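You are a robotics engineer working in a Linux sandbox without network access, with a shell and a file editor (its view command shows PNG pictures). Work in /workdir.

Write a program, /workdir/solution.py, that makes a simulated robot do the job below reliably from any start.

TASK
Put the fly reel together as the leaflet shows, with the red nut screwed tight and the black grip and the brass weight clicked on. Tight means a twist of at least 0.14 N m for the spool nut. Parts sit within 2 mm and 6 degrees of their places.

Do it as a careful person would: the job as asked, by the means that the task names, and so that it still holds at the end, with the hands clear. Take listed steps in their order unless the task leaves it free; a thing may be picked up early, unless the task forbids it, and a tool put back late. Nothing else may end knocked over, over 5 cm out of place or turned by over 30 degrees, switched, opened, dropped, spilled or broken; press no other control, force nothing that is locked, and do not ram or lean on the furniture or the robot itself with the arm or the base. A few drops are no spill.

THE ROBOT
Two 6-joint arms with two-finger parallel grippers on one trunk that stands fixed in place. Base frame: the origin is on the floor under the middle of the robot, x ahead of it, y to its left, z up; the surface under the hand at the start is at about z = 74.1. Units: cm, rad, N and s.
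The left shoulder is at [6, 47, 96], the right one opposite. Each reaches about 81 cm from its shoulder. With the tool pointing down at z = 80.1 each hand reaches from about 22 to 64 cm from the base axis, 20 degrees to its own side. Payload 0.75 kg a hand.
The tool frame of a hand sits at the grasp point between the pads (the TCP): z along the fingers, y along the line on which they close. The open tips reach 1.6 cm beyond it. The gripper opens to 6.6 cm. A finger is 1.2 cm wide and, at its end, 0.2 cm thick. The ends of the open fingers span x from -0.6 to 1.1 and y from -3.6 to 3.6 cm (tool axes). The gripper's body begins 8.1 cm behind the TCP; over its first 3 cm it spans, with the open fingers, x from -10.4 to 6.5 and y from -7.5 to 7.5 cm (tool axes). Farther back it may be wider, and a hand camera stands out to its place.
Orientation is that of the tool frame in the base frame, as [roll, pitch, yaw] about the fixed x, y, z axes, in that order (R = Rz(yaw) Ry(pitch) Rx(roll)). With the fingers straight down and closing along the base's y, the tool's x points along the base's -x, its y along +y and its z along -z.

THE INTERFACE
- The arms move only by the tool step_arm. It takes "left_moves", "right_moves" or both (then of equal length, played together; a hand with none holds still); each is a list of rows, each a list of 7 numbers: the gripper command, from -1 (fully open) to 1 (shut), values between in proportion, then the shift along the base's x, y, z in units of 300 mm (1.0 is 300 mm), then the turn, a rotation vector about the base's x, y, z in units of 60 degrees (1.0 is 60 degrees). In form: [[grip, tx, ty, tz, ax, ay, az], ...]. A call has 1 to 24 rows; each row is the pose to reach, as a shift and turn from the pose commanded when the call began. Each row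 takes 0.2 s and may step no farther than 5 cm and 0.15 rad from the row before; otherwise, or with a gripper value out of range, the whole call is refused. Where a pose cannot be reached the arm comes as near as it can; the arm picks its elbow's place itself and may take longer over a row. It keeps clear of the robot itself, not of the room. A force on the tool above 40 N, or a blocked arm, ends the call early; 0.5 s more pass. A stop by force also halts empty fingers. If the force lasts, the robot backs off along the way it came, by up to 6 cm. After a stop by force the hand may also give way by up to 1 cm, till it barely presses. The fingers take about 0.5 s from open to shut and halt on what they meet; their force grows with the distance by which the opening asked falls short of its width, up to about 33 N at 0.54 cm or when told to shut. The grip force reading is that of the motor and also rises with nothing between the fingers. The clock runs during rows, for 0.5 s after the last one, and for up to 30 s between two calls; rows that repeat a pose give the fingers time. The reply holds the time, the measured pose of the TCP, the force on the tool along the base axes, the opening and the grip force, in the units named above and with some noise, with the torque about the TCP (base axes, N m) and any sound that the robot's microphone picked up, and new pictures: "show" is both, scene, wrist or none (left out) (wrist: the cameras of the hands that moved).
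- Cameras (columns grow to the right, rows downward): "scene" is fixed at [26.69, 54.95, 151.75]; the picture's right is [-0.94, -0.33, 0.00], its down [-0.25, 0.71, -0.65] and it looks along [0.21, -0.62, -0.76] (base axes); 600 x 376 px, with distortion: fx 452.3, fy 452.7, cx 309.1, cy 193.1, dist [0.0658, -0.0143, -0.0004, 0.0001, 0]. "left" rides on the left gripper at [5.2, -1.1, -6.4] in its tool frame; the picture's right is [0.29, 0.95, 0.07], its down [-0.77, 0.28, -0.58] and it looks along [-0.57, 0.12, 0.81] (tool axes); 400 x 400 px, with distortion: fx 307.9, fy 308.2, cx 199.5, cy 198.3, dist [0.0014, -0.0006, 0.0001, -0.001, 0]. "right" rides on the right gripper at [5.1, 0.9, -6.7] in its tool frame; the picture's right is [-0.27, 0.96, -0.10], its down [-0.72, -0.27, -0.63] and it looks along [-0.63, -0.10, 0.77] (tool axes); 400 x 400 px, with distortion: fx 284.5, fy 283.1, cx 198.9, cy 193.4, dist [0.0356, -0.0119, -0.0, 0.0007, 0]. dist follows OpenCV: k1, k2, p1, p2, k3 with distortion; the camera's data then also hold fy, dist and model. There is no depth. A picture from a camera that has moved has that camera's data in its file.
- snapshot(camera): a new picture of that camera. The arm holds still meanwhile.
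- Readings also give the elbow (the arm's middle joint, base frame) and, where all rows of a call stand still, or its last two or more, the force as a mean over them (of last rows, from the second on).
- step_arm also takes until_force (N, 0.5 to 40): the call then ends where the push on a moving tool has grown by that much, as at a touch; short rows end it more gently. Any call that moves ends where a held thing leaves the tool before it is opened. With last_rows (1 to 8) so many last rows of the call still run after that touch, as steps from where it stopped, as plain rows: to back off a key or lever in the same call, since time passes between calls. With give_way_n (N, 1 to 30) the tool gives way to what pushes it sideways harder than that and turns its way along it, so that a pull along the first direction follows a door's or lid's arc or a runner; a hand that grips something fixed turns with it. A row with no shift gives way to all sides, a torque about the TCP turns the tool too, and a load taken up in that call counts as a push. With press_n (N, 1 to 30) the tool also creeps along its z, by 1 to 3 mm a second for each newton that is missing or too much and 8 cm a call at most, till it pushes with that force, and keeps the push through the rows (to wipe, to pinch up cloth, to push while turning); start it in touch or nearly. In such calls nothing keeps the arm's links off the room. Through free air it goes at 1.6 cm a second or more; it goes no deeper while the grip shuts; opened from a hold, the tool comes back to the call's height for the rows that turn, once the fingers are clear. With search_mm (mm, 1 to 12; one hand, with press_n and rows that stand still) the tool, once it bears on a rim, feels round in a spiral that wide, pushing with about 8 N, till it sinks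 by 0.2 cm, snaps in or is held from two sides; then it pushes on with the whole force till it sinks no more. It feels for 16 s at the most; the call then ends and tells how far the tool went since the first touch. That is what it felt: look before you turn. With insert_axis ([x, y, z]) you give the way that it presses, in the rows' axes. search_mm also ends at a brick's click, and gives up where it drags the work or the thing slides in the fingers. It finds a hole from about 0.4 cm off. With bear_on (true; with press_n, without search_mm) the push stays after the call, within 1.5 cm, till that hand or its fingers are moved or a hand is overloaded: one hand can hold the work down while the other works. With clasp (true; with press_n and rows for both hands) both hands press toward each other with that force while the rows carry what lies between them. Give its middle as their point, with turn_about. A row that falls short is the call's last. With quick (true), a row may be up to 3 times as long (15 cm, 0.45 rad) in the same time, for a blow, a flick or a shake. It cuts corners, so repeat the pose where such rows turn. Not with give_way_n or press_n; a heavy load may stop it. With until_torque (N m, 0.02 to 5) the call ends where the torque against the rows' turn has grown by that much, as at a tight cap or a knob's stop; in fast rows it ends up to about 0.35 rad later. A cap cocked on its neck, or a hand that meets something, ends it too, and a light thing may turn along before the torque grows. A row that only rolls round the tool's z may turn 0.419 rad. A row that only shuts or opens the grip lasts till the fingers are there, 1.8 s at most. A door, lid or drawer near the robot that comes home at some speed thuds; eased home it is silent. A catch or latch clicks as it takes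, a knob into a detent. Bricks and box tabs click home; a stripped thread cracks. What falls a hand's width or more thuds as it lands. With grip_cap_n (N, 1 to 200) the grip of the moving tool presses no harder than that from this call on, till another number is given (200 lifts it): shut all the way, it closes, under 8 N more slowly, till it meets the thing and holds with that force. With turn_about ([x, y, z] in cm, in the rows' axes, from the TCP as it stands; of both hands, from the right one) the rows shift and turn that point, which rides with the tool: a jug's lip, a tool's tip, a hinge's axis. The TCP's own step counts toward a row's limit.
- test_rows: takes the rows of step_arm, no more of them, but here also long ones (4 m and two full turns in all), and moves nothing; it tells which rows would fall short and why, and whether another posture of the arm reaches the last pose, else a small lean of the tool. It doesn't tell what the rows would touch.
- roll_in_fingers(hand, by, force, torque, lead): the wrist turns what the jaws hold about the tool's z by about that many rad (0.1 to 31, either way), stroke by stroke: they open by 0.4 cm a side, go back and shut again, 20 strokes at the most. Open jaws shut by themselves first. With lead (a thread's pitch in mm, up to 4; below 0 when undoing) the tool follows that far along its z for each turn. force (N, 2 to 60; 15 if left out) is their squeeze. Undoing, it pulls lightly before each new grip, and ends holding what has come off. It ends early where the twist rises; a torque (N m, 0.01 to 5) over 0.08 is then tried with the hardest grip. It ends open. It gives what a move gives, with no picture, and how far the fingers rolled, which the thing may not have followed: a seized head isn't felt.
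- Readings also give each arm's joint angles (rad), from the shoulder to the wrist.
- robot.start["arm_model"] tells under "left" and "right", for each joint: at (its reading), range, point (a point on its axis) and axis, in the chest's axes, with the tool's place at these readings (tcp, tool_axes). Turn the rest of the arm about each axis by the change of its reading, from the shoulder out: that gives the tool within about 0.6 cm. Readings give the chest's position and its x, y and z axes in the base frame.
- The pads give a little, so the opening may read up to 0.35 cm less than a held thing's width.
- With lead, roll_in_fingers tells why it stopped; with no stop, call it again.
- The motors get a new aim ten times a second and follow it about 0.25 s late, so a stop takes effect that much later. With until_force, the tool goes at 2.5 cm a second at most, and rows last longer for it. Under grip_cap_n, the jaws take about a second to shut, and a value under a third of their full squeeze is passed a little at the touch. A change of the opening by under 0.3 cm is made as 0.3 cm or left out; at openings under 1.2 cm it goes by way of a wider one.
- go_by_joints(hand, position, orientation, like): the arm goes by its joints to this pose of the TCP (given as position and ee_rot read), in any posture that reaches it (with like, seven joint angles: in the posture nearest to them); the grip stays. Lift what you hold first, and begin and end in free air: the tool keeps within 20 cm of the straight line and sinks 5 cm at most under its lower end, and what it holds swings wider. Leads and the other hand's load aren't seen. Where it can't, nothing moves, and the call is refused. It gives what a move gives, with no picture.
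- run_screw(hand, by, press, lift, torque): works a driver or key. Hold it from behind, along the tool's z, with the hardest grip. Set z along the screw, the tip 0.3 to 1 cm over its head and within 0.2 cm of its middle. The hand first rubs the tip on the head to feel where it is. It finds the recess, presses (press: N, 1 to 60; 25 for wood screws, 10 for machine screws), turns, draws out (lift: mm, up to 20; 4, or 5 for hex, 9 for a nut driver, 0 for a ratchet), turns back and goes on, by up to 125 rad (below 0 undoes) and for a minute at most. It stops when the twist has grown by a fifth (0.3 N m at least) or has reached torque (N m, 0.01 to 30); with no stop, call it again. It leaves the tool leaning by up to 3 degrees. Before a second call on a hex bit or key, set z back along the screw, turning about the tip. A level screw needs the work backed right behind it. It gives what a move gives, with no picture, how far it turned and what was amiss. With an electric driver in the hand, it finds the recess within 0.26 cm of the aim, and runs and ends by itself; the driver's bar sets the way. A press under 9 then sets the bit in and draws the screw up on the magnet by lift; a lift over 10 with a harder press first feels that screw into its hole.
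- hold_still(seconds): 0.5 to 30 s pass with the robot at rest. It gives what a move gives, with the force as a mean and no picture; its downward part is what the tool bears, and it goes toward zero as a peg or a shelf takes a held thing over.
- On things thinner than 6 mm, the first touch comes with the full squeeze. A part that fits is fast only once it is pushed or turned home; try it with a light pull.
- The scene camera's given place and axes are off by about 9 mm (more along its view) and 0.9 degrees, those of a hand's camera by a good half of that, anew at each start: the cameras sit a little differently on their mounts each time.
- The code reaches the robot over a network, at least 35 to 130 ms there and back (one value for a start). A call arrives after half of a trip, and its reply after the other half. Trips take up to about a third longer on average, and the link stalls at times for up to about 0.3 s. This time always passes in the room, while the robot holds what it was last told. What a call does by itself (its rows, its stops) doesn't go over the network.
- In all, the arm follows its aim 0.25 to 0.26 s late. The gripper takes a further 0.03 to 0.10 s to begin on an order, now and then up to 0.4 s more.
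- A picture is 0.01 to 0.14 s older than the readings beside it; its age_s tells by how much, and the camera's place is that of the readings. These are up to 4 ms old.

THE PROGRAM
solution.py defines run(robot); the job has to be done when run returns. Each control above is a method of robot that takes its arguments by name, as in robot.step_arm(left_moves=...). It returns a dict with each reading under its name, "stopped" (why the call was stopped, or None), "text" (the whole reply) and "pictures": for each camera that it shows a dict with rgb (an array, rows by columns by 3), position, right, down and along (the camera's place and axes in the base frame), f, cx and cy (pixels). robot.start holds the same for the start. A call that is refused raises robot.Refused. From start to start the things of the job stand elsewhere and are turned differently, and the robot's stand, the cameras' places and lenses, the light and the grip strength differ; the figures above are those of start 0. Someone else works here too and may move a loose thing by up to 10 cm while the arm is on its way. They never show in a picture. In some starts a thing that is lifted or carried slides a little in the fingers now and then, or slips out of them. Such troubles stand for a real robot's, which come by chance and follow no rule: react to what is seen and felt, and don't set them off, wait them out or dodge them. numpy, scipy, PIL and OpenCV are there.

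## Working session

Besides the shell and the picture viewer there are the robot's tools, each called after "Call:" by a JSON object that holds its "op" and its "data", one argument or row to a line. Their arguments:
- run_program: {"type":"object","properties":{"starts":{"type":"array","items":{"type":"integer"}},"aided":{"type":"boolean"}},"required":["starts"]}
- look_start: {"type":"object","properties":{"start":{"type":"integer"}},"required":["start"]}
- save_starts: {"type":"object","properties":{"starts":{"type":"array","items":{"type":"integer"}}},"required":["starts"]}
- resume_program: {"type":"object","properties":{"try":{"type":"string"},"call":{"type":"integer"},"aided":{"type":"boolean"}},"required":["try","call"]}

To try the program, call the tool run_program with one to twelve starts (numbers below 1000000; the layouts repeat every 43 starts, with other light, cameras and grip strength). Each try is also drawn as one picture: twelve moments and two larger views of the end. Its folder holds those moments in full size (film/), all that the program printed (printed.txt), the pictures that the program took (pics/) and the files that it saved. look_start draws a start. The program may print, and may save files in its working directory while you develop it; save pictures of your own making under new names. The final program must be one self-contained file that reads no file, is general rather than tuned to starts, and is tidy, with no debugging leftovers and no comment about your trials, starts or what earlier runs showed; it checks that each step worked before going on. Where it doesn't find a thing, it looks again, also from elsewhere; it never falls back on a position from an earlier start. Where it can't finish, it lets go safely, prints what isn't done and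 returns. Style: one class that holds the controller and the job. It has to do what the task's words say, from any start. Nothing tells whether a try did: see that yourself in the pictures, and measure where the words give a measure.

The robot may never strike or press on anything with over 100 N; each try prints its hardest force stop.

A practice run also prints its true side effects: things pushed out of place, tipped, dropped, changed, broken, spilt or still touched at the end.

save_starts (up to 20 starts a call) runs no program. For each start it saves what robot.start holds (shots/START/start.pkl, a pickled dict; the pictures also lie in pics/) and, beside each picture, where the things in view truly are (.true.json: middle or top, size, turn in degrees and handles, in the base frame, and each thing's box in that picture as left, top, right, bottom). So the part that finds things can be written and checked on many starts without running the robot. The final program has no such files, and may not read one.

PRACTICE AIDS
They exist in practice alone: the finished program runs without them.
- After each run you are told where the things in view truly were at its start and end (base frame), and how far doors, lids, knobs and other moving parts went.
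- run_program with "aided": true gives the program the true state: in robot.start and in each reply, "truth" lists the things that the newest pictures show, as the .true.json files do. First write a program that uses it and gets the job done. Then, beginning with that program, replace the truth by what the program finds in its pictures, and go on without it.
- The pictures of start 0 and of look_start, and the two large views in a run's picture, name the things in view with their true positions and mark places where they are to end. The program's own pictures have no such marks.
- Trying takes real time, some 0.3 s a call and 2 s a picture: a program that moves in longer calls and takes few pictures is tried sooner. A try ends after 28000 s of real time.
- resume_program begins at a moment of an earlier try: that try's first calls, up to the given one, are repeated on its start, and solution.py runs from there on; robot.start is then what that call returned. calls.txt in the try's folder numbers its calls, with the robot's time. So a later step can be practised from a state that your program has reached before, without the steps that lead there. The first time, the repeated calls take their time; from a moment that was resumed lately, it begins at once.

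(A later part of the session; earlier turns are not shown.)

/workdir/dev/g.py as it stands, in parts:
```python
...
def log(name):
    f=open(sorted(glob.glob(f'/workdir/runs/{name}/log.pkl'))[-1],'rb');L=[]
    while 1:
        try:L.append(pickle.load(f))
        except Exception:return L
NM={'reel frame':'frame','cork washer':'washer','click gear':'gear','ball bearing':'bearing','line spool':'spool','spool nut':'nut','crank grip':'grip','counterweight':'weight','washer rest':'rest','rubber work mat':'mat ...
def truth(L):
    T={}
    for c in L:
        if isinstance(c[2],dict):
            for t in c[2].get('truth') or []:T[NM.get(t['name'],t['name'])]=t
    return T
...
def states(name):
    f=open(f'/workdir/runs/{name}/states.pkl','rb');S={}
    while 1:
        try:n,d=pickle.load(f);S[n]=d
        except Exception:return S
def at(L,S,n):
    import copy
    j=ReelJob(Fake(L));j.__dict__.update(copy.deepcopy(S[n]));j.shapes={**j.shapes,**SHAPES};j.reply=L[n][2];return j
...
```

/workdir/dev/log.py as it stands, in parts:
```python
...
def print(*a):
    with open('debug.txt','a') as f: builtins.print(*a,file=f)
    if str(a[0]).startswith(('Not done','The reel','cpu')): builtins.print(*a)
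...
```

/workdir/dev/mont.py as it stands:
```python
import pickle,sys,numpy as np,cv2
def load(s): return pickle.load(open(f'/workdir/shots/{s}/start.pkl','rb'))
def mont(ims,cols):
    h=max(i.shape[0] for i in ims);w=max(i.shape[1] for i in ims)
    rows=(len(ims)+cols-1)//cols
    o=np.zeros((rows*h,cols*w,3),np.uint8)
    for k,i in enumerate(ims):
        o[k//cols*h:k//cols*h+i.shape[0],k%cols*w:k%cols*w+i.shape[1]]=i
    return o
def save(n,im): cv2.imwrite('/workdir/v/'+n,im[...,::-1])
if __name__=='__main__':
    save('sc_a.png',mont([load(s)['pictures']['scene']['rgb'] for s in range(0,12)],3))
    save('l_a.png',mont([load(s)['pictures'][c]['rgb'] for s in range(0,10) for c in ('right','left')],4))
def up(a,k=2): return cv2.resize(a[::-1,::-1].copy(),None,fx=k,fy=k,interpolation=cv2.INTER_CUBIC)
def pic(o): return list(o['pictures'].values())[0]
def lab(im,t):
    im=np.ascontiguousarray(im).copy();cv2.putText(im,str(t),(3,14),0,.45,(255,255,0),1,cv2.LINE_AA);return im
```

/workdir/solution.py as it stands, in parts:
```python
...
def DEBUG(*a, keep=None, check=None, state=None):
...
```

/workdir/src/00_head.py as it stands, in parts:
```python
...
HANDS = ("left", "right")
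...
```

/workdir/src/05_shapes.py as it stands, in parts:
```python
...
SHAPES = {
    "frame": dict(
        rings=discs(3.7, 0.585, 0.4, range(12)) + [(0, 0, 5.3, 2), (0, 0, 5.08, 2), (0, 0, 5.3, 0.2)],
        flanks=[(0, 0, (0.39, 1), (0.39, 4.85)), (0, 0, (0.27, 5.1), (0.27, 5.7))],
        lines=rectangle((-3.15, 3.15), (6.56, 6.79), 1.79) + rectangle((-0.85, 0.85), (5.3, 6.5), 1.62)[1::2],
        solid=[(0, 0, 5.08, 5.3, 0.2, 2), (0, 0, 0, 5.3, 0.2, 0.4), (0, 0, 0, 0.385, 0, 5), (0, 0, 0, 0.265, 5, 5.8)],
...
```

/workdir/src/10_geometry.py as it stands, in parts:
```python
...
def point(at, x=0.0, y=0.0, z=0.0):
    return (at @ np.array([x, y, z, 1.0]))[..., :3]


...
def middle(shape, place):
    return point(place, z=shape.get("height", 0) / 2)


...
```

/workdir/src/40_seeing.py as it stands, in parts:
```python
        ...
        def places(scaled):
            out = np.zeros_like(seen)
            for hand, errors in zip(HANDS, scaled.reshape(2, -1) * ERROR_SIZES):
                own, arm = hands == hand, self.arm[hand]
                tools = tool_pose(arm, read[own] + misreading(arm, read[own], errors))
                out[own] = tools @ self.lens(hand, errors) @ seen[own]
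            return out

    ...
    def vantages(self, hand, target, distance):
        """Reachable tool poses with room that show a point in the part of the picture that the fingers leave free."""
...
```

```bash
cd /workdir && cp -r src old/src_ctx7 && cat > mkfinal.sh <<'E'
cat src/*.py | grep -v '^ *DEBUG(' > solution.py; python -c "import solution"; awk 'length>120{print FILENAME": "FNR": "length}' solution.py; grep -n DEBUG solution.py
E
sh mkfinal.sh
```

```text
solution.py: 440: 126
solution.py: 540: 121
solution.py: 817: 125
solution.py: 847: 124
solution.py: 956: 122
solution.py: 997: 124
solution.py: 1104: 121
solution.py: 1354: 121
solution.py: 1419: 123
```

```bash
cd /workdir && grep -v " lower \| press \| twist " runs/027_start32/debug.txt | sed -n '/===== weight/,$p' | cut -c1-220
```

```text
463 ===== weight t 911.70 cpu 81.00
465 locate weight 0.71 | TRUE weight [-0.46 -0.11 -0.49] tilt 1/17
465 plan weight inf left [53.47 -3.21 76.51] [-0.01 -0.   -1.  ] [36.02  0.57 81.46] [ 0.  0. -1.]
465 move weight 2.61 right [53.16 -3.55 76.35] [ 0.27  0.16 -0.95] [ 44.47 -11.71  76.99] [ 0.31  0.08 -0.95]
466 track weight 0.93 [1.] [-0.02  0.05 -0.  ] | TRUE weight [-0.48 -0.06 -0.49] tilt 1/17
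467 track weight 0.84 [1. 1.] [-0.04 -0.03  0.  ] | TRUE weight [-0.52 -0.09 -0.49] tilt 1/17
468 track weight 0.73 [1. 1.] [-0.03 -0.02  0.  ] | TRUE weight [-0.55 -0.11 -0.49] tilt 1/17
470 pick [-0.    0.18  0.27]
471 grasp weight 1.31 29.70
473 inspect weight 0.47 0.47 [-0. -0. -0.] [ 0.05 -0.03  0.02] | TRUE weight [-0.57 -0.12 -0.59] tilt 0/16
Setback: the right hand has no place to look from.
488 track spool 0.87 [0.9  0.78] [-0.01  0.03 -0.06] | TRUE spool [-0.69 -0.16 -0.06] tilt 0/0 dyaw 0
Setback: the right hand has no place to look from.
492 track spool 0.87 [0.85 0.81] [0.02 0.   0.03] | TRUE spool [-0.68 -0.16 -0.03] tilt 0/0 dyaw 1
Setback: the right hand has no place to look from.
496 track spool 0.88 [0.83 0.84] [-0.04 -0.01  0.01] | TRUE spool [-0.71 -0.16 -0.02] tilt 0/0 dyaw 1
Setback: the right hand has no place to look from.
500 track spool 0.86 [0.88 0.81] [0.03 0.02 0.01] | TRUE spool [-0.68 -0.14 -0.01] tilt 0/0 dyaw 1
Setback: the right hand has no place to look from.
505 track spool 0.84 [0.83 0.77] [-0.   -0.03 -0.03] | TRUE spool [-0.68 -0.17 -0.04] tilt 0/0 dyaw 1
Setback: the right hand has no place to look from.
Not done: weight
cpu 87 calls 509
```

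```bash
cd /workdir && grep -v " lower \| press \| twist " runs/027_start38/debug.txt | sed -n '/===== nut/,$p' | grep -v " track \| pick " | cut -c1-220 | head -70
```

```text
222 ===== nut t 474.30 cpu 62.85
224 locate nut 0.56 | TRUE nut [-0.27  0.21 -0.13] tilt 0/0
224 plan nut inf left [ 64.86 -12.09  77.23] [-0. -0. -1.] [43.55  4.9  82.87] [ 0.  0. -1.]
224 move nut 15.75 right [ 64.76 -12.3   77.18] [ 0.45  0.26 -0.86] [42.62 -5.05 77.51] [ 0.52  0.   -0.85]
229 grasp nut 2.57 23.10
231 inspect nut 0.75 0.75 [-0.   -0.   -0.02] [ 0.06  0.08 -0.04] | TRUE nut [-0.24  0.09 -0.08] tilt 0/0
244 locate nut 0.56 | TRUE nut [-0.32  0.15 -0.02] tilt 0/0
244 plan nut inf left [42.91 -4.85 77.34] [-0.01 -0.   -1.  ] [43.55  4.9  82.87] [ 0.  0. -1.]
244 move nut 12.49 right [43.07 -5.25 77.3 ] [ 0.03  0.1  -0.99] [42.95 -5.46 77.51] [ 0.03  0.11 -0.99]
248 grasp nut 2.59 22.90
250 inspect nut 0.45 0.45 [ 0.05 -0.01  0.01] [-0.07  0.02 -0.01] | TRUE nut [-0.33  0.12 -0.08] tilt 0/1
262 locate nut 0.57 | TRUE nut [-0.28  0.11 -0.06] tilt 1/0
262 plan nut inf left [42.75 -5.09 77.3 ] [-0.01 -0.   -1.  ] [43.55  4.9  82.87] [ 0.  0. -1.]
262 move nut 12.45 right [42.91 -5.49 77.26] [ 0.03  0.1  -0.99] [42.96 -5.46 77.51] [ 0.03  0.11 -0.99]
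266 grasp nut 2.59 22.40
268 inspect nut 0.45 0.45 [ 0.1  -0.    0.02] [-0.09  0.03 -0.01] | TRUE nut [-0.29  0.11 -0.21] tilt 0/0
280 locate nut 0.57 | TRUE nut [-0.32  0.13  0.03] tilt 1/0
280 plan nut inf left [42.71 -5.17 77.39] [-0.01 -0.   -1.  ] [43.55  4.9  82.87] [ 0.  0. -1.]
280 move nut 12.43 right [42.87 -5.57 77.35] [ 0.03  0.1  -0.99] [42.96 -5.46 77.51] [ 0.03  0.11 -0.99]
284 grasp nut 2.59 22.90
286 inspect nut 0.47 0.47 [ 0.01 -0.    0.02] [0.02 0.03 0.  ] | TRUE nut [-0.24  0.09 -0.07] tilt 0/0
299 locate nut 0.57 | TRUE nut [-0.3   0.1  -0.02] tilt 0/0
299 plan nut inf left [42.83 -5.1  77.34] [-0.01 -0.   -1.  ] [43.55  4.9  82.87] [ 0.  0. -1.]
299 move nut 12.45 right [42.99 -5.5  77.3 ] [ 0.03  0.1  -0.99] [42.96 -5.46 77.51] [ 0.03  0.11 -0.99]
304 grasp nut 2.59 23.00
306 inspect nut 0.47 0.47 [-0.01 -0.    0.01] [0.03 0.04 0.  ] | TRUE nut [-0.27  0.16 -0.05] tilt 0/0
Setback: no hand can bring the nut to its place.
323 locate nut 0.55 | TRUE nut [-0.27  0.12 -0.09] tilt 0/0
323 plan nut inf left [42.86 -4.98 77.27] [-0. -0. -1.] [43.57  4.9  82.87] [ 0.  0. -1.]
323 move nut 12.48 right [43.03 -5.37 77.23] [ 0.03  0.1  -0.99] [42.95 -5.46 77.51] [ 0.03  0.11 -0.99]
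328 grasp nut 2.59 22.90
330 inspect nut 0.47 0.47 [ 0.11 -0.01  0.02] [-0.12  0.05 -0.01] | TRUE nut [-0.26  0.09 -0.17] tilt 0/1
343 locate nut 0.54 | TRUE nut [-0.28  0.1  -0.02] tilt 0/0
343 plan nut inf left [42.84 -5.   77.34] [-0. -0. -1.] [43.57  4.9  82.87] [ 0.  0. -1.]
343 move nut 12.51 right [43.12 -5.01 77.37] [ 0.11  0.19 -0.98] [43.06 -5.06 77.58] [ 0.11  0.19 -0.98]
347 grasp nut 2.62 23.40
349 inspect nut 0.61 0.61 [-0.07  0.   -0.06] [-0.03 -0.01  0.01] | TRUE nut [-0.27  0.17 -0.  ] tilt 0/0
362 locate nut 0.53 | TRUE nut [-0.3   0.12 -0.03] tilt 1/0
362 plan nut inf left [42.73 -5.18 77.33] [-0.01 -0.   -1.  ] [43.57  4.91 82.87] [ 0.  0. -1.]
362 move nut 12.58 right [42.6  -5.28 77.29] [ 0.1   0.03 -0.99] [42.66 -5.16 77.51] [ 0.11  0.03 -0.99]
369 grasp nut 2.59 23.20
371 inspect nut 0.48 0.48 [-0.01 -0.   -0.01] [-0.01  0.01 -0.  ] | TRUE nut [-0.33  0.11 -0.11] tilt 0/0
382 locate nut 0.50 | TRUE nut [-0.25  0.12 -0.1 ] tilt 0/0
382 plan nut inf left [42.78 -4.98 77.26] [-0. -0. -1.] [43.57  4.9  82.87] [ 0.  0. -1.]
382 move nut 12.53 right [43.05 -4.99 77.29] [ 0.06  0.21 -0.98] [43.06 -5.06 77.58] [ 0.06  0.21 -0.98]
386 grasp nut 2.59 23.10
388 inspect nut 0.59 0.59 [-0.09  0.01 -0.07] [-0.02 -0.04  0.01] | TRUE nut [-0.27  0.12 -0.09] tilt 0/0
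401 locate nut 0.47 | TRUE nut [-0.33  0.11 -0.04] tilt 0/0
401 plan nut inf left [42.8  -5.09 77.32] [-0. -0. -1.] [43.57  4.91 82.87] [ 0.  0. -1.]
401 move nut 12.55 right [42.93 -5.63 77.22] [ 0.06  0.21 -0.98] [42.92 -5.59 77.46] [ 0.06  0.21 -0.98]
406 grasp nut 2.59 22.90
408 inspect nut 0.45 0.45 [-0.09  0.   -0.05] [ 0.08 -0.02  0.02] | TRUE nut [-0.28  0.18 -0.1 ] tilt 0/0
Setback: no hand can bring the nut to its place.
424 locate nut 0.52 | TRUE nut [-0.39  0.18  0.21] tilt 0/0
424 plan nut inf left [42.83 -4.82 77.58] [-0. -0. -1.] [43.58  4.9  82.86] [ 0.  0. -1.]
424 move nut 12.63 right [42.69 -4.82 77.54] [ 0.11  0.   -0.99] [42.66 -5.16 77.51] [ 0.11  0.03 -0.99]
431 grasp nut 2.57 23.40
433 inspect nut 0.38 0.41 [-0.03  0.    0.01] [ 0.05 -0.04  0.01] | TRUE nut [-0.24  0.14  0.19] tilt 0/0
444 locate nut 0.57 | TRUE nut [-0.31  0.08 -0.04] tilt 0/0
444 plan nut inf left [42.81 -5.02 77.32] [ 0.  0. -1.] [43.58  4.9  82.86] [ 0.  0. -1.]
444 move nut 12.55 right [43.09 -5.04 77.35] [ 0.06  0.21 -0.98] [43.06 -5.06 77.58] [ 0.06  0.21 -0.98]
448 grasp nut 2.62 23.10
450 inspect nut 0.65 0.65 [-0.03  0.   -0.03] [-0.13  0.05  0.03] | TRUE nut [-0.31  0.16 -0.06] tilt 0/0
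462 locate nut 0.49 | TRUE nut [-0.22  0.07 -0.11] tilt 0/0
462 plan nut inf left [42.8  -5.13 77.25] [-0. -0. -1.] [43.58  4.9  82.86] [ 0.  0. -1.]
462 move nut 12.54 right [43.08 -5.68 77.16] [-0.    0.22 -0.98] [43.06 -5.61 77.46] [-0.    0.22 -0.98]
466 grasp nut 2.59 23.20
468 inspect nut 0.30 0.43 [0.11 0.   0.03] [-0.15 -0.02 -0.03] | TRUE nut [-0.24  0.04 -0.22] tilt 0/0
481 locate nut 0.55 | TRUE nut [-0.27  0.07 -0.03] tilt 1/0
481 plan nut inf left [42.96 -5.13 77.33] [-0.01 -0.   -1.  ] [43.58  4.9  82.86] [ 0.  0. -1.]
```

```bash
cd /workdir/dev && cat > r1.py <<'E'
from g import *
R='027_start32';L=log(R);S=states(R)
last=None
for i,c in enumerate(L):
    if isinstance(c[2],dict):
        for t in c[2].get('truth') or []:
            if t['name']=='counterweight':
                v=(tuple(np.round(t['centre'],1)),t['tilt'])
                if v!=last: print(i,v,c[3][-4:])
                last=v
T=truth(L)
for k in ('mat','rest','leaflet','frame'):print(k,T[k])
n=max(k for k in S if k<=488);j=at(L,S,n)
print({k:point(v) for k,v in j.places.items()},j.level,j.shapes['leaflet'],j.places['leaflet'])
for h in HANDS:
    print(h,len(j.vantages(h,middle(SHAPES['weight'],j.places['weight']),16.7)['q']))
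R='027_start38';L=log(R);S=states(R)
T=truth(L)
for k in ('mat','rest','leaflet','frame'):print(k,T[k])
j=at(L,S,244)
print({k:point(v) for k,v in j.places.items()},j.level,j.shapes.get('leaflet'),j.places.get('leaflet'))
E
python r1.py; head -50 ../runs/027_start32/debug.txt | cut -c1-200 | grep -v " frame "; head -50 ../runs/027_start38/debug.txt | cut -c1-200| grep -v " frame "
```

```text
0 ((np.float64(54.2), np.float64(-3.1), np.float64(75.6)), 18) ['run']
213 ((np.float64(54.2), np.float64(-3.1), np.float64(75.6)), 17) ['lower', 'line', 'follow', 'send']
471 ((np.float64(54.1), np.float64(-3.0), np.float64(75.7)), 16) ['pick', 'grasp', 'set_jaws', 'send']
472 ((np.float64(54.3), np.float64(-2.7), np.float64(80.2)), 15) ['pick', 'line', 'follow', 'send']
473 ((np.float64(45.5), np.float64(-11.5), np.float64(80.1)), 16) ['set_down', 'travel', 'follow', 'send']
474 ((np.float64(45.5), np.float64(-11.6), np.float64(76.9)), 15) ['set_down', 'line', 'follow', 'send']
475 ((np.float64(45.6), np.float64(-11.3), np.float64(76.7)), 15) ['lower', 'line', 'follow', 'send']
476 ((np.float64(45.5), np.float64(-11.3), np.float64(76.5)), 15) ['lower', 'line', 'follow', 'send']
477 ((np.float64(45.5), np.float64(-11.4), np.float64(76.2)), 15) ['lower', 'line', 'follow', 'send']
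478 ((np.float64(45.6), np.float64(-11.4), np.float64(76.0)), 15) ['lower', 'line', 'follow', 'send']
480 ((np.float64(45.6), np.float64(-11.3), np.float64(75.9)), 15) ['lower', 'line', 'follow', 'send']
483 ((np.float64(45.5), np.float64(-11.3), np.float64(75.7)), 0) ['set_down', 'release', 'set_jaws', 'send']
mat {'name': 'rubber work mat', 'centre': [41.6, -10.9, 75.0], 'size': [54.0, 26.0, 0.3], 'yaw': -83.0, 'tilt': 0, 'foot_top_z': [74.8, 75.1]}
rest {'name': 'washer rest', 'centre': [39.1, 9.5, 75.9], 'size': [6.0, 19.0, 1.5], 'yaw': 96.0, 'tilt': 0, 'foot_top_z': [75.1, 76.6]}
leaflet {'name': 'fly reel leaflet', 'centre': [72.8, -12.8, 88.1], 'size': [42.0, 19.3, 26.5], 'yaw': -72.0, 'tilt': 0, 'foot_top_z': [74.8, 101.4]}
frame {'name': 'reel frame', 'centre': [36.6, -2.7, 78.1], 'size': [10.6, 12.1, 5.8], 'yaw': -77.0, 'tilt': 0, 'foot_top_z': [75.1, 81.0]}
{'trunk': array([0., 0., 0.]), 'frame': array([35.19, -3.03, 75.03]), 'leaflet': array([50.18, 18.89, 75.18]), 'mat': array([ 41.04, -11.05,  75.16]), 'rest': array([38.55,  9.29, 75.17]), 'washer': array([35.19, -3.08, 75.42]), 'gear': array([35.15, -2.99, 76.02]), 'bearing': array([35.22, -3.01, 76.34]), 'spool': array([35.22, -2.99, 76.5 ]), 'nut': array([35.21, -3.  , 80.15]), 'grip': array([34.69, -6.56, 78.94]), 'weight': array([ 45.11, -11.42,  74.7 ])} 75.10461930021161 {'boxes': [((0, np.float64(-62.9547705277327), 0), (10, np.float64(-10.491525135539852), 30))]} [[ 0.83 -0.35  0.42 50.18]
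 [ 0.31  0.94  0.16 18.89]
 [-0.45  0.    0.89 75.18]
 [ 0.    0.    0.    1.  ]]
left 3
right 0
mat {'name': 'rubber work mat', 'centre': [52.3, 1.3, 75.1], 'size': [54.0, 26.0, 0.3], 'yaw': -81.0, 'tilt': 0, 'foot_top_z': [74.9, 75.2]}
rest {'name': 'washer rest', 'centre': [49.5, 19.0, 76.0], 'size': [6.0, 19.0, 1.5], 'yaw': 95.0, 'tilt': 0, 'foot_top_z': [75.2, 76.7]}
leaflet {'name': 'fly reel leaflet', 'centre': [84.4, -6.3, 88.2], 'size': [42.0, 19.3, 26.5], 'yaw': -85.0, 'tilt': 0, 'foot_top_z': [74.9, 101.5]}
frame {'name': 'reel frame', 'centre': [44.3, 5.0, 78.2], 'size': [10.6, 12.1, 5.8], 'yaw': -82.0, 'tilt': 0, 'foot_top_z': [75.2, 81.1]}
{'trunk': array([0., 0., 0.]), 'leaflet': array([74.12,  4.45, 75.39]), 'mat': array([52.17,  1.43, 75.39]), 'rest': array([49.27, 19.14, 75.39]), 'weight': array([ 51.5 , -35.97,  74.94]), 'grip': array([37.9 , 12.64, 75.76]), 'frame': array([43.32,  4.99, 75.17]), 'washer': array([43.31,  5.02, 75.55]), 'gear': array([43.3 ,  5.02, 76.13]), 'bearing': array([43.33,  4.91, 76.45]), 'spool': array([43.29,  4.89, 76.57]), 'nut': array([43.21, -4.88, 75.18])} 75.11978132356948 {'boxes': [((0, np.float64(-35.0789336870847), 0), (10, np.float64(18.426588678601554), 30))]} [[ 0.89 -0.06  0.45 74.12]
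 [ 0.05  1.    0.03  4.45]
 [-0.45  0.    0.89 75.39]
 [ 0.    0.    0.    1.  ]]
64 leaflet 155 178
64 mat 0.49
64 rest 0.58
64 spool [[0.8, 0.84, 37.87, -42.26, 77.23, 1.0]]
64 | TRUE spool [-0.53 -0.26  0.13] tilt 2/2 dyaw -0
64 gear [[0.63, 0.8, 38.59, 9.15, 77.35, 1.0], [0.5, 0.81, 38.62, 9.18, 77.26, 1.0]]
64 | TRUE gear [-0.71 -0.35  0.45] tilt 1/0
64 washer [[0.61, 0.83, 32.3, 8.75, 76.71, 1.0], [0.54, 0.83, 32.3, 8.75, 76.71, 1.0], [0.44, 0.83, 32.3, 8.75, 76.71, 1.0]]
64 | TRUE washer [-0.5  -0.15 -0.09] tilt 0/0
64 nut [[0.82, 0.56, 32.46, -24.7, 75.79, 1.0], [0.64, 0.54, 32.47, -24.68, 75.86, 1.0]]
64 | TRUE nut [-0.54 -0.2  -0.01] tilt 0/0
64 weight [[0.59, 0.59, 53.55, -3.28, 75.7, 1.0], [0.43, 0.34, 45.12, 3.99, 76.15, 1.0], [0.44, 0.32, 45.17, 4.01, 76.03, 1.0]]
64 | TRUE weight [-0.65 -0.18  0.1 ] tilt 0/18
64 bearing [[0.8, 0.63, 45.07, 3.72, 75.91, 1.0], [0.73, 0.63, 45.04, 3.72, 75.99, 1.0]]
64 | TRUE bearing [-0.53 -0.28  0.21] tilt 0/0
64 grip [[0.92, 0.44, 49.82, 4.09, 75.91, 0.06], [0.81, 0.34, 49.85, 4.13, 75.89, 0.06]]
64 | TRUE grip [-0.48 -0.21 -0.09] tilt 86/86
64 station 0.74 0.69
64 ===== washer t 173.40 cpu 49.24
66 locate washer 0.79 | TRUE washer [-0.79 -0.14  0.09] tilt 1/0
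66 plan washer 3.86 left [31.6   8.76 78.1 ] [ 0.1   0.   -0.99] [35.46 -3.34 77.42] [ 0.1  -0.05 -0.99]
69 track washer 0.90 [1.] [ 0.18 -0.02 -0.  ] | TRUE washer [-0.6  -0.17  0.09] tilt 1/0
70 track washer 0.90 [1. 1.] [ 0.01  0.   -0.  ] | TRUE washer [-0.59 -0.16  0.09] tilt 1/0
71 track washer 0.86 [1. 1.] [ 0.01  0.01 -0.  ] | TRUE washer [-0.58 -0.15  0.09] tilt 1/0
73 pick [-0.06  0.06 -0.11]
74 grasp washer 4.39 30.00
76 inspect washer 0.81 0.81 [ 0.09 -0.01 -0.02] [-0.08  0.15 -0.01] | TRUE washer [-0.67 -0.16 -0.05] tilt 1/1
77 inspect washer 0.81 0.80 [ 0.01 -0.01 -0.02] [-0.2   0.09 -0.02] | TRUE washer [-0.57 -0.17  0.01] tilt 0/1
79 lower 5.31 [ 0.02 -0.05  0.28] [-1.6  3.4  3.4]
48 leaflet 129 166
48 mat 0.40
48 rest 0.57
48 spool [[0.73, 0.78, 57.27, -23.03, 77.5, 1.0]]
48 | TRUE spool [-0.13  0.07  0.2 ] tilt 1/0 dyaw 1
48 gear [[0.69, 0.71, 49.23, 19.13, 77.24, 1.0]]
48 | TRUE gear [-0.27  0.13  0.24] tilt 1/0
48 washer [[0.58, 0.7, 42.29, 18.38, 77.22, 1.0], [0.4, 0.72, 42.29, 18.38, 77.2, 1.0]]
48 | TRUE washer [-0.31  0.08  0.32] tilt 0/0
48 nut [[0.79, 0.74, 65.24, -12.13, 76.16, 1.0]]
48 | TRUE nut [-0.16  0.17  0.26] tilt 0/0
48 weight [[0.65, 0.66, 51.5, -35.96, 75.54, 1.0]]
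48 | TRUE weight [-0.1   0.14  0.04] tilt 0/0
48 bearing [[0.71, 0.65, 41.35, 26.76, 75.99, 1.0], [0.51, 0.65, 41.38, 26.73, 76.17, 1.0]]
48 | TRUE bearing [-0.35  0.06  0.19] tilt 0/0
48 grip [[0.63, 0.2, 38.03, 13.96, 75.85, 0.07], [0.49, 0.2, 39.23, 15.13, 77.01, 0.07], [0.48, 0.18, 37.98, 15.06, 76.64, 0.07]]
48 | TRUE grip [-0.87 -0.74 -0.25] tilt 86/86
48 station 15.77 6.13
52 pick [-0.   -0.04 -0.  ]
57 lower 1.61 [-0.13 -0.   -0.18] [-2.9  3.   3.6]
58 lower 1.41 [-0.05 -0.04 -0.01] [ 5.6 -5.8 -1.5]
59 lower 1.21 [-0.2   0.02 -0.19] [-7.   8.7  3. ]
60 lower 1.01 [-0.05 -0.02  0.06] [-5.6  7.2  1. ]
```

```bash
cd /workdir && ls runs/027_start38 runs/027_start38/film; ls runs | tail -30
```

```text
runs/027_start38:
calls.txt
checks.pkl
debug.txt
film
film.png
log.pkl
pics
printed.txt
solution.py
state_103.pkl
state_137.pkl
state_186.pkl
state_222.pkl
state_67.pkl
states.pkl

runs/027_start38/film:
00_0s.png
01_35s.png
02_98s.png
03_174s.png
04_239s.png
05_367s.png
06_517s.png
07_789s.png
08_922s.png
09_1082s.png
10_1340s.png
11_1562s.png
019_start28
019_start30
019_start32
019_start36
019_start5
019_start7
020_start0
020_start5
021_start5
022_start0
022_start5
023_start0
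023_start5
024_start0
024_start5
025_start10
025_start14
025_start17
025_start22
025_start28
025_start7
026_start10
027_start1
027_start17
027_start2
027_start3
027_start30
027_start32
027_start36
027_start38
```

View /workdir/runs/027_start38/film.png

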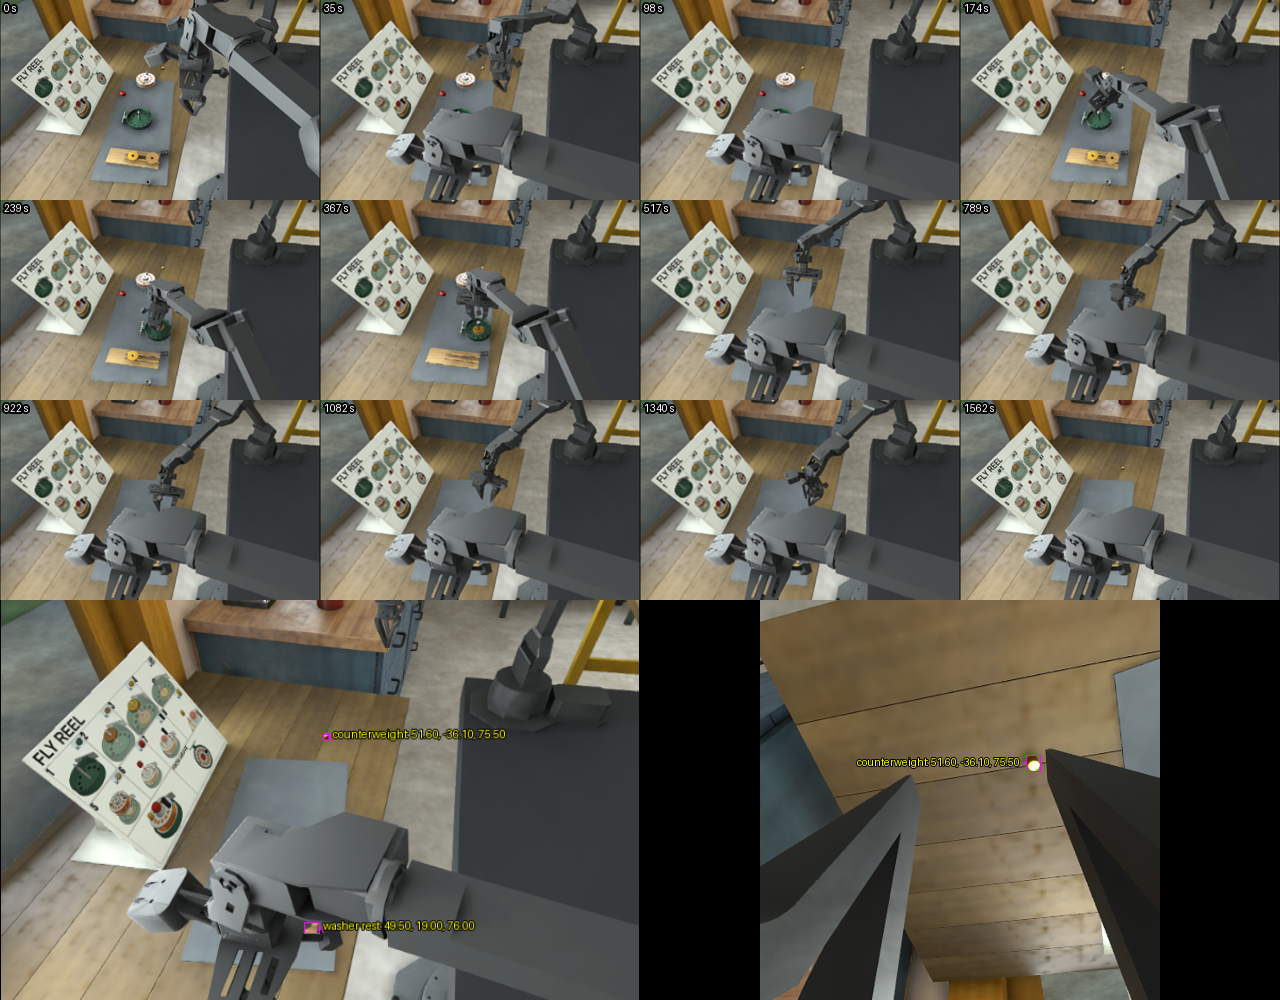

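```bash
cd /workdir && ls shots | sort -n | tr '\n' ' '; ls shots/3 shots/3/pics; python - <<'E'
import json,glob
import numpy as np
for s in sorted(map(int,__import__('os').listdir('shots'))):
    T={}
    for f in glob.glob(f'shots/{s}/pics/*.true.json'):
        d=json.load(open(f))
        for t in (d if isinstance(d,list) else d.get('things') or d): T[t['name']]=t
    def g(n):
        t=T.get(n); 
        if not t: return '      -      '
        c=t.get('centre') or t.get('top'); return '%3.0f,%3.0f(%4.0f)'%(c[0],c[1],t['yaw'] if n in('rubber work mat','reel frame') else t['tilt'])
    print('%2d'%s,*[g(n) for n in ['rubber work mat','reel frame','washer rest','line spool','spool nut','ball bearing','counterweight','crank grip','fly reel leaflet']],[k for k in T if k not in ['rubber work mat','reel frame','washer rest','line spool','spool nut','ball bearing','counterweight','crank grip','fly reel leaflet','click gear','cork washer']])
E
```

```text
0 1 2 3 4 5 6 7 8 9 10 11 12 13 14 15 16 17 18 19 20 21 22 23 24 25 26 27 28 29 30 31 32 33 34 35 36 37 38 39 shots/3:
pics
start.pkl

shots/3/pics:
000_left.json
000_left.png
000_left.true.json
000_right.json
000_right.png
000_right.true.json
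000_scene.json
000_scene.png
000_scene.true.json
 0  44,  1( -84)  45,  1( -84)  42, 20(   0)  53,-20(   0)  56, -7(   0)  44, 26(   0)  35,-24(   0)  39,-25(  86)       -       []
 1  34, -7( -87)  36, -7( -87)  34, 10(   0)  44,-31(   0)  35,-33(   0)  53, -9(   0)  22,-27(   0)  31,  6(  86)  68,-15(   0) []
 2  41,  1( -83)  42,  1( -83)  39, 20(   0)  48,-24(   0)  52, -3(   0)  24,  1(   0)  46,-12(   0)  31,-14(  86)  69,  4(   0) []
 3  47,  3( -93)  48,  3( -93)  49, 23(   0)  38,-31(   0)  58,  5(   0)  36, 26(   0)  45,-14(   0)  34,-18(  86)       -       []
 4  44,-10( -94)  45,-11( -94)  43,  9(   0)  44,-31(   0)  48,-22(   0)  46, 15(   0)  28,-18(   0)  36,-10(  86)  74, -6(   0) []
 5  35, -8( -88)  36, -8( -88)  34,  9(   0)  41,-25(   0)  27, -8(   0)  30, 14(   0)  29,-34(   0)  41,-34(  86)  60, -8(   0) []
 6  46,  3( -89)  47,  3( -89)  46, 21(   0)  50,-19(   0)  40,-29(   0)  36,  7(   0)  49, -5(   0)  28,-13(  85)  77, -2(   0) []
 7  43, -4( -78)  44, -3( -78)  40, 12(   0)  53,-25(   0)  63,-12(   0)  35,  5(   0)  30,-19(   0)  30,  3(  86)       -       []
 8  42, -9(-101)  44,-10(-101)  47, 11(   0)  46,-31(   0)  45,-23(   0)  39,  6(   0)  27,-29(   0)  40,-25(  86)  73,-14(   0) []
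 9  40,  4( -87)  42,  4( -87)  41, 21(   0)  46,-14(   0)  27, 14(   0)  29, 20(   0)  57, -3(   0)  29,-19(  86)       -       []
10  35,  3( -90)  31,-24( -93)  36, 20(   0)  40,-12(   0)  37, 14(   0)  41, 29(   0)  46, -0(   0)  27,  3(  86)  66,-13(   0) []
11  36,  0( -96)  37,  0( -96)  39, 18(   0)  37,-28(   3)  37,-14(   0)  28,-13(   0)  34,-40(   0)  44,-14(  86)  65,-17(   0) []
12  44,-17( -78)  45,-16( -78)  40,  4(   0)  55,-34(   0)  35,-17(   0)  44, 17(   0)  47,-42(   0)  31,-14(  86)       -       []
13  40, -2( -83)  41, -2( -83)  39, 16(   0)  47,-23(   0)  30,-27(   0)  28, 23(   0)  39,-19(   0)  30, -4(  86)  72, -4(   0) []
14  45, 12( -97)  46, 12( -97)  47, 29(   0)  46, -7(   0)  43,-23(   0)  64,  8(   0)  34, -7(   0)  31,-10(  86)       -       []
15  43, -0( -94)  44, -1( -94)  46, 19(   0)  40,-27(   0)  54,  0(   0)  37,-10(   0)  53,-22(   0)  33,-16(  86)       -       []
16  45,  4( -87)  46,  4( -87)  42, 21(   0)  48,-25(   3)  33, -9(   0)  33, -6(   0)  57,-12(   0)  55,  1(  86)       -       []
17  35,  3( -79)  36,  3( -79)  33, 20(   0)  43,-11(   0)  48,  2(   0)  45,  6(   0)  48,-16(   0)  21,  1(  86)  65, -2(   0) []
18  42,-13( -92)  43,-13( -92)  42,  4(   0)  47,-37(   0)  30,-27(   0)  50, 11(   0)  30,-12(   0)  36,-21(  86)       -       []
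19  42,  3( -82)  43,  4( -82)  39, 24(   0)  37,-25(   3)  53,  5(   0)  41, 18(   0)  42,-11(   0)  31, -9(  86)       -       []
20  41, -5( -92)  43, -5( -92)  44, 13(   0)  47,-27(   0)  38,-29(   0)  51,  6(   0)  58, -7(   0)  29,-31(  83)  72, -4(   0) []
21  48, -4( -87)  49, -4( -87)  48, 16(   0)  57,-21(   0)  34,-38(   0)  36, 19(   0)  51,-34(   0)  45,-23(  86)       -       []
22  36, -2( -88)  38, -2( -88)  37, 17(   0)  42,-23(   0)  42,  8(   0)  20, -2(   0)  52, -3(   0)  41,-33(  86)  65,-14(   0) []
23  39,-13(-100)  40,-13(-100)  42,  5(   0)  38,-40(   0)  28,-16(   0)  46, 11(   0)  26,-36(   0)  26,-25(  86)  65,-26(   0) []
24  40, 12(-103)  42, 11(-103)  46, 29(   0)  41, -7(   0)  26, -4(   0)  39, 39(   0)  30,  8(   0)  49, -6(  86)  72, -3(   0) []
25  45,  5( -89)  46,  5( -89)  44, 23(   0)  39,-21(   0)  57,-18(   0)  58,  3(   0)  32,  8(   0)  32,  2(  86)       -       []
26  39, -9( -89)  40, -9( -89)  40,  8(   0)  45,-26(   0)  27, -8(   0)  55,-10(   0)  34,-24(   0)  30,  2(  86)  72,-12(   0) []
27  43,  7( -96)  45,  7( -96)  46, 29(   0)  45,-12(   0)  32, 17(   0)  56,  9(   0)  62, -4(   0)  31,-14(  86)       -       []
28  39,  7( -85)  40,  7( -85)  38, 26(   0)  47, -8(   0)  54,-10(   0)  45, 27(   0)  38, -7(   0)  31, -7(  86)  65, 26(   0) []
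29  44,-11(-102)  45,-11(-102)  49,  8(   0)  45,-35(   0)  37,-42(   0)  52,  1(   0)  50,-31(   0)  29,-28(  86)  72,-29(   0) []
30  37, -7( -83)  38, -6( -83)  34, 14(   0)  45,-23(   0)  32,-32(   0)  21,  2(   0)  27,-10(   0)  41,-30(  86)  66,  7(   0) []
31  47,  0( -86)  49,  0( -86)  48, 19(   0)  56,-19(   0)  38,-25(   0)  38, 22(   0)  52,-34(   0)  45,-11(  86)       -       []
32  42,-11( -83)  43,-11( -83)  39, 10(   0)  38,-42(   2)  33,-24(   0)  46,  4(   0)  54, -3(  18)  50,  4(  86)  73,-13(   0) []
33  40,-15( -80)  41,-14( -80)  38,  5(   0)  52,-34(   0)  52,-16(   0)  29, -1(   0)  28,-16(   0)  32,-28(  86)       -       []
34  43, -6( -86)  44, -6( -86)  40, 12(   0)  40,-31(   0)  49,-31(   0)  46, 18(   0)  54, -6(   0)  55,  1(  86)  71, -2(   0) []
35  51, -0( -90)  52, -0( -90)  52, 19(   0)  50,-16(   0)  38, -8(   0)  57, 10(   0)  51,-25(   0)  38,-19(  97)       -       []
36  32, -3( -93)  33, -3( -93)  33, 17(   0)  31,-20(   0)  20,-11(   0)  37, 22(   0)       -        43,-19(  86)  62,-19(   0) []
37  46,  2( -87)  48,  2( -87)  45, 20(   0)  57,-20(   0)  60, -8(   0)  34, 23(   0)  57, 10(   0)  34, -3(  86)       -       []
38  52,  1( -81)  54,  2( -81)  50, 19(   0)  57,-23(   0)  65,-12(   0)  42, 27(   0)  52,-36(   0)  39, 15(  86)       -       []
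39  38,  0( -90)  39,  0( -90)  38, 19(   0)  44,-22(   0)  28, -1(   0)  39, 15(   0)  57,-10(   0)  50,  6(  86)  71, -1(   0) []
```

```bash
cd /workdir/dev && cat > r2.py <<'E'
# jumps of things that no hand is near
from g import *
import os
for d in sorted(sum([glob.glob('/workdir/runs/%s*/log.pkl'%p) for p in sys.argv[1:]],[])):
    R=d.split('/')[-2];L=log(R);last={}
    print('==',R,len(L))
    for i,c in enumerate(L):
        if not isinstance(c[2],dict):continue
        for t in c[2].get('truth') or []:
            n=NM.get(t['name'],t['name']);p=np.array(t['centre'])
            if n in last and norm(p-last[n][1])>1.2:
                k=last[n][0]
                near=min(norm(np.array(L[m][2][h+'_position'])-last[n][1]) for m in range(k,i+1) if isinstance(L[m][2],dict) and 'left_position' in L[m][2] for h in HANDS)
                if near>6.5 or n in('frame','rest','mat','leaflet'):print('  ',n,k,'->',i,last[n][1],p,'near %.1f'%near,'tilt',t['tilt'],[s for s in c[3] if s not in('run','attempt','follow','send','line')],'t=%.0f'%c[2]['time_s'])
            last[n]=(i,p)
E
python r2.py 024 025 027
```

```text
== 024_start0 513
   frame 51 -> 52 [44.8  1.4 77.3] [44.8  1.5 81.1] near 2.6 tilt 0 ['place_frame', 'move', 'pick'] t=178
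   frame 52 -> 53 [44.8  1.5 81.1] [37.   3.9 81.2] near 2.6 tilt 0 ['place_frame', 'move', 'set_down', 'travel'] t=179
   frame 53 -> 54 [37.   3.9 81.2] [36.9  3.9 78. ] near 1.1 tilt 1 ['place_frame', 'move', 'set_down'] t=181
== 024_start5 497
   spool 32 -> 33 [ 41.4 -24.6  76.7] [ 32.7 -20.8  76.7] near 8.4 tilt 0 ['survey', 'look_from', 'travel'] t=93
   frame 51 -> 52 [36.2 -8.  77.5] [36.2 -8.1 81.4] near 2.5 tilt 0 ['place_frame', 'move', 'pick'] t=189
   frame 52 -> 53 [36.2 -8.1 81.4] [37.4 -4.  81.4] near 2.4 tilt 0 ['place_frame', 'move', 'set_down', 'travel'] t=190
   frame 53 -> 54 [37.4 -4.  81.4] [37.4 -4.  78.3] near 1.2 tilt 0 ['place_frame', 'move', 'set_down'] t=192
== 025_start10 704
   frame 56 -> 57 [ 31.4 -23.8  77.5] [ 31.4 -23.8  81.4] near 2.5 tilt 0 ['place_frame', 'move', 'pick'] t=202
   frame 57 -> 58 [ 31.4 -23.8  81.4] [29.9 -6.4 81.3] near 2.5 tilt 0 ['place_frame', 'move', 'set_down', 'travel'] t=204
   frame 58 -> 59 [29.9 -6.4 81.3] [29.9 -6.4 78.1] near 1.3 tilt 0 ['place_frame', 'move', 'set_down'] t=206
   frame 181 -> 182 [29.8 -5.8 77.5] [29.8 -5.7 79.3] near 5.2 tilt 0 ['fit', 'put_on', 'thread'] t=439
   washer 181 -> 182 [29.1 -5.8 75.2] [29.1 -5.7 77. ] near 7.4 tilt 0 ['fit', 'put_on', 'thread'] t=439
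   gear 181 -> 182 [29.1 -5.8 75.6] [29.1 -5.7 77.4] near 7.0 tilt 0 ['fit', 'put_on', 'thread'] t=439
   frame 184 -> 185 [29.8 -5.8 79.7] [32.1  2.3 78.2] near 5.3 tilt 9 ['let_go', 'put_aside', 'set_down', 'travel'] t=443
   washer 184 -> 185 [29.  -5.7 77.4] [31.   2.3 76. ] near 7.5 tilt 9 ['let_go', 'put_aside', 'set_down', 'travel'] t=443
   gear 184 -> 185 [29.1 -5.7 77.9] [31.1  2.2 76.5] near 7.0 tilt 9 ['let_go', 'put_aside', 'set_down', 'travel'] t=443
   frame 186 -> 187 [33.2  2.6 78.1] [32.7  3.7 77.6] near 1.6 tilt 1 ['let_go', 'put_aside', 'set_down', 'lower'] t=448
   frame 539 -> 540 [33.   4.2 77.5] [33.8  2.7 77.5] near 6.2 tilt 0 ['fit', 'put_on', 'fetch', 'move', 'pick'] t=1052
== 025_start14 586
   frame 51 -> 52 [46.  11.5 77.8] [46.  11.6 81.5] near 2.3 tilt 0 ['place_frame', 'move', 'pick'] t=178
   frame 52 -> 53 [46.  11.6 81.5] [37.7  3.5 81.8] near 2.4 tilt 0 ['place_frame', 'move', 'set_down', 'travel'] t=180
   frame 53 -> 54 [37.7  3.5 81.8] [37.6  3.6 78.7] near 1.4 tilt 0 ['place_frame', 'move', 'set_down'] t=182
== 025_start17 929
   frame 144 -> 145 [36.3  2.6 76.7] [36.4  2.  79.6] near 1.3 tilt 15 ['fit', 'put_on', 'withdraw'] t=319
   frame 145 -> 146 [36.4  2.  79.6] [36.2  1.2 76.7] near 3.5 tilt 0 ['fit', 'gauge', 'look_at', 'look_from', 'travel'] t=321
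== 025_start22 598
   frame 55 -> 56 [37.5 -1.5 76.3] [37.5 -1.5 80. ] near 2.4 tilt 0 ['place_frame', 'move', 'pick'] t=202
   frame 56 -> 57 [37.5 -1.5 80. ] [33.1 -1.7 80.1] near 2.4 tilt 0 ['place_frame', 'move', 'set_down', 'travel'] t=203
   frame 57 -> 58 [33.1 -1.7 80.1] [33.  -1.9 77.1] near 1.4 tilt 0 ['place_frame', 'move', 'set_down'] t=204
   nut 252 -> 253 [41.9  7.5 74.1] [38.1  7.8 74.1] near 7.3 tilt 0 ['fit', 'put_on', 'fetch', 'pick', 'travel'] t=525
   nut 253 -> 254 [38.1  7.8 74.1] [35.2  8.  74.1] near 8.2 tilt 0 ['let_go', 'settle'] t=526
== 025_start28 552
== 025_start7 614
   frame 56 -> 57 [44.2 -3.3 76.3] [44.1 -3.5 80.1] near 2.4 tilt 0 ['place_frame', 'move', 'pick'] t=192
   frame 57 -> 58 [44.1 -3.5 80.1] [37.8 -4.7 80.4] near 2.3 tilt 1 ['place_frame', 'move', 'set_down', 'travel'] t=193
   frame 58 -> 59 [37.8 -4.7 80.4] [37.8 -4.8 77.1] near 1.8 tilt 0 ['place_frame', 'move', 'set_down'] t=195
== 027_start1 516
== 027_start17 573
   frame 23 -> 24 [36.4  2.8 76.7] [31.   3.4 76.7] near 11.3 tilt 0 ['survey', 'look_from', 'travel'] t=52
   frame 563 -> 564 [30.1  3.6 76.7] [27.7  6.4 76.7] near 5.7 tilt 0 ['true_up'] t=1138
   washer 563 -> 564 [29.3  3.7 74.3] [27.   6.5 74.3] near 7.7 tilt 0 ['true_up'] t=1138
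   gear 563 -> 564 [29.3  3.6 74.8] [27.   6.4 74.8] near 7.2 tilt 0 ['true_up'] t=1138
   bearing 563 -> 564 [29.3  3.6 75.6] [27.   6.5 75.6] near 6.5 tilt 0 ['true_up'] t=1138
   frame 564 -> 565 [27.7  6.4 76.7] [29.2 10.  76.7] near 4.6 tilt 0 ['true_up'] t=1143
   washer 564 -> 565 [27.   6.5 74.3] [28.5 10.2 74.3] near 7.0 tilt 0 ['true_up'] t=1143
== 027_start2 535
   frame 50 -> 51 [42.1  0.8 76.4] [42.   0.9 80.2] near 2.2 tilt 0 ['place_frame', 'move', 'pick'] t=176
   frame 51 -> 52 [42.   0.9 80.2] [34.5 -1.7 80. ] near 2.2 tilt 0 ['place_frame', 'move', 'set_down', 'travel'] t=177
   frame 52 -> 53 [34.5 -1.7 80. ] [34.4 -1.6 76.8] near 1.0 tilt 1 ['place_frame', 'move', 'set_down'] t=179
== 027_start3 590
   grip 54 -> 55 [ 33.8 -17.6  74.7] [ 29.2 -16.7  74.4] near 24.7 tilt 86 ['place_frame', 'move', 'pick', 'grasp', 'set_jaws'] t=195
   frame 55 -> 56 [48.3  3.2 76.9] [48.2  3.2 80.5] near 2.7 tilt 0 ['place_frame', 'move', 'pick'] t=196
   grip 55 -> 56 [ 29.2 -16.7  74.4] [ 26.5 -17.1  74.4] near 27.0 tilt 85 ['place_frame', 'move', 'pick'] t=196
   frame 56 -> 57 [48.2  3.2 80.5] [40.9  6.6 80.7] near 2.8 tilt 0 ['place_frame', 'move', 'set_down', 'travel'] t=198
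   frame 57 -> 58 [40.9  6.6 80.7] [40.8  6.7 77.4] near 1.5 tilt 0 ['place_frame', 'move', 'set_down'] t=200
== 027_start30 499
== 027_start32 510
   frame 22 -> 23 [ 42.4 -10.2  78.1] [37.2 -3.2 78.1] near 10.3 tilt 0 ['survey', 'look_from', 'travel'] t=49
== 027_start36 528
== 027_start38 815
   frame 53 -> 54 [53.6  1.5 78.2] [53.4  1.6 81.7] near 2.9 tilt 0 ['place_frame', 'move', 'pick'] t=181
   frame 54 -> 55 [53.4  1.6 81.7] [44.5  5.2 82.1] near 3.0 tilt 0 ['place_frame', 'move', 'set_down', 'travel'] t=183
   frame 55 -> 56 [44.5  5.2 82.1] [44.4  5.2 79. ] near 1.6 tilt 0 ['place_frame', 'move', 'set_down'] t=185
```

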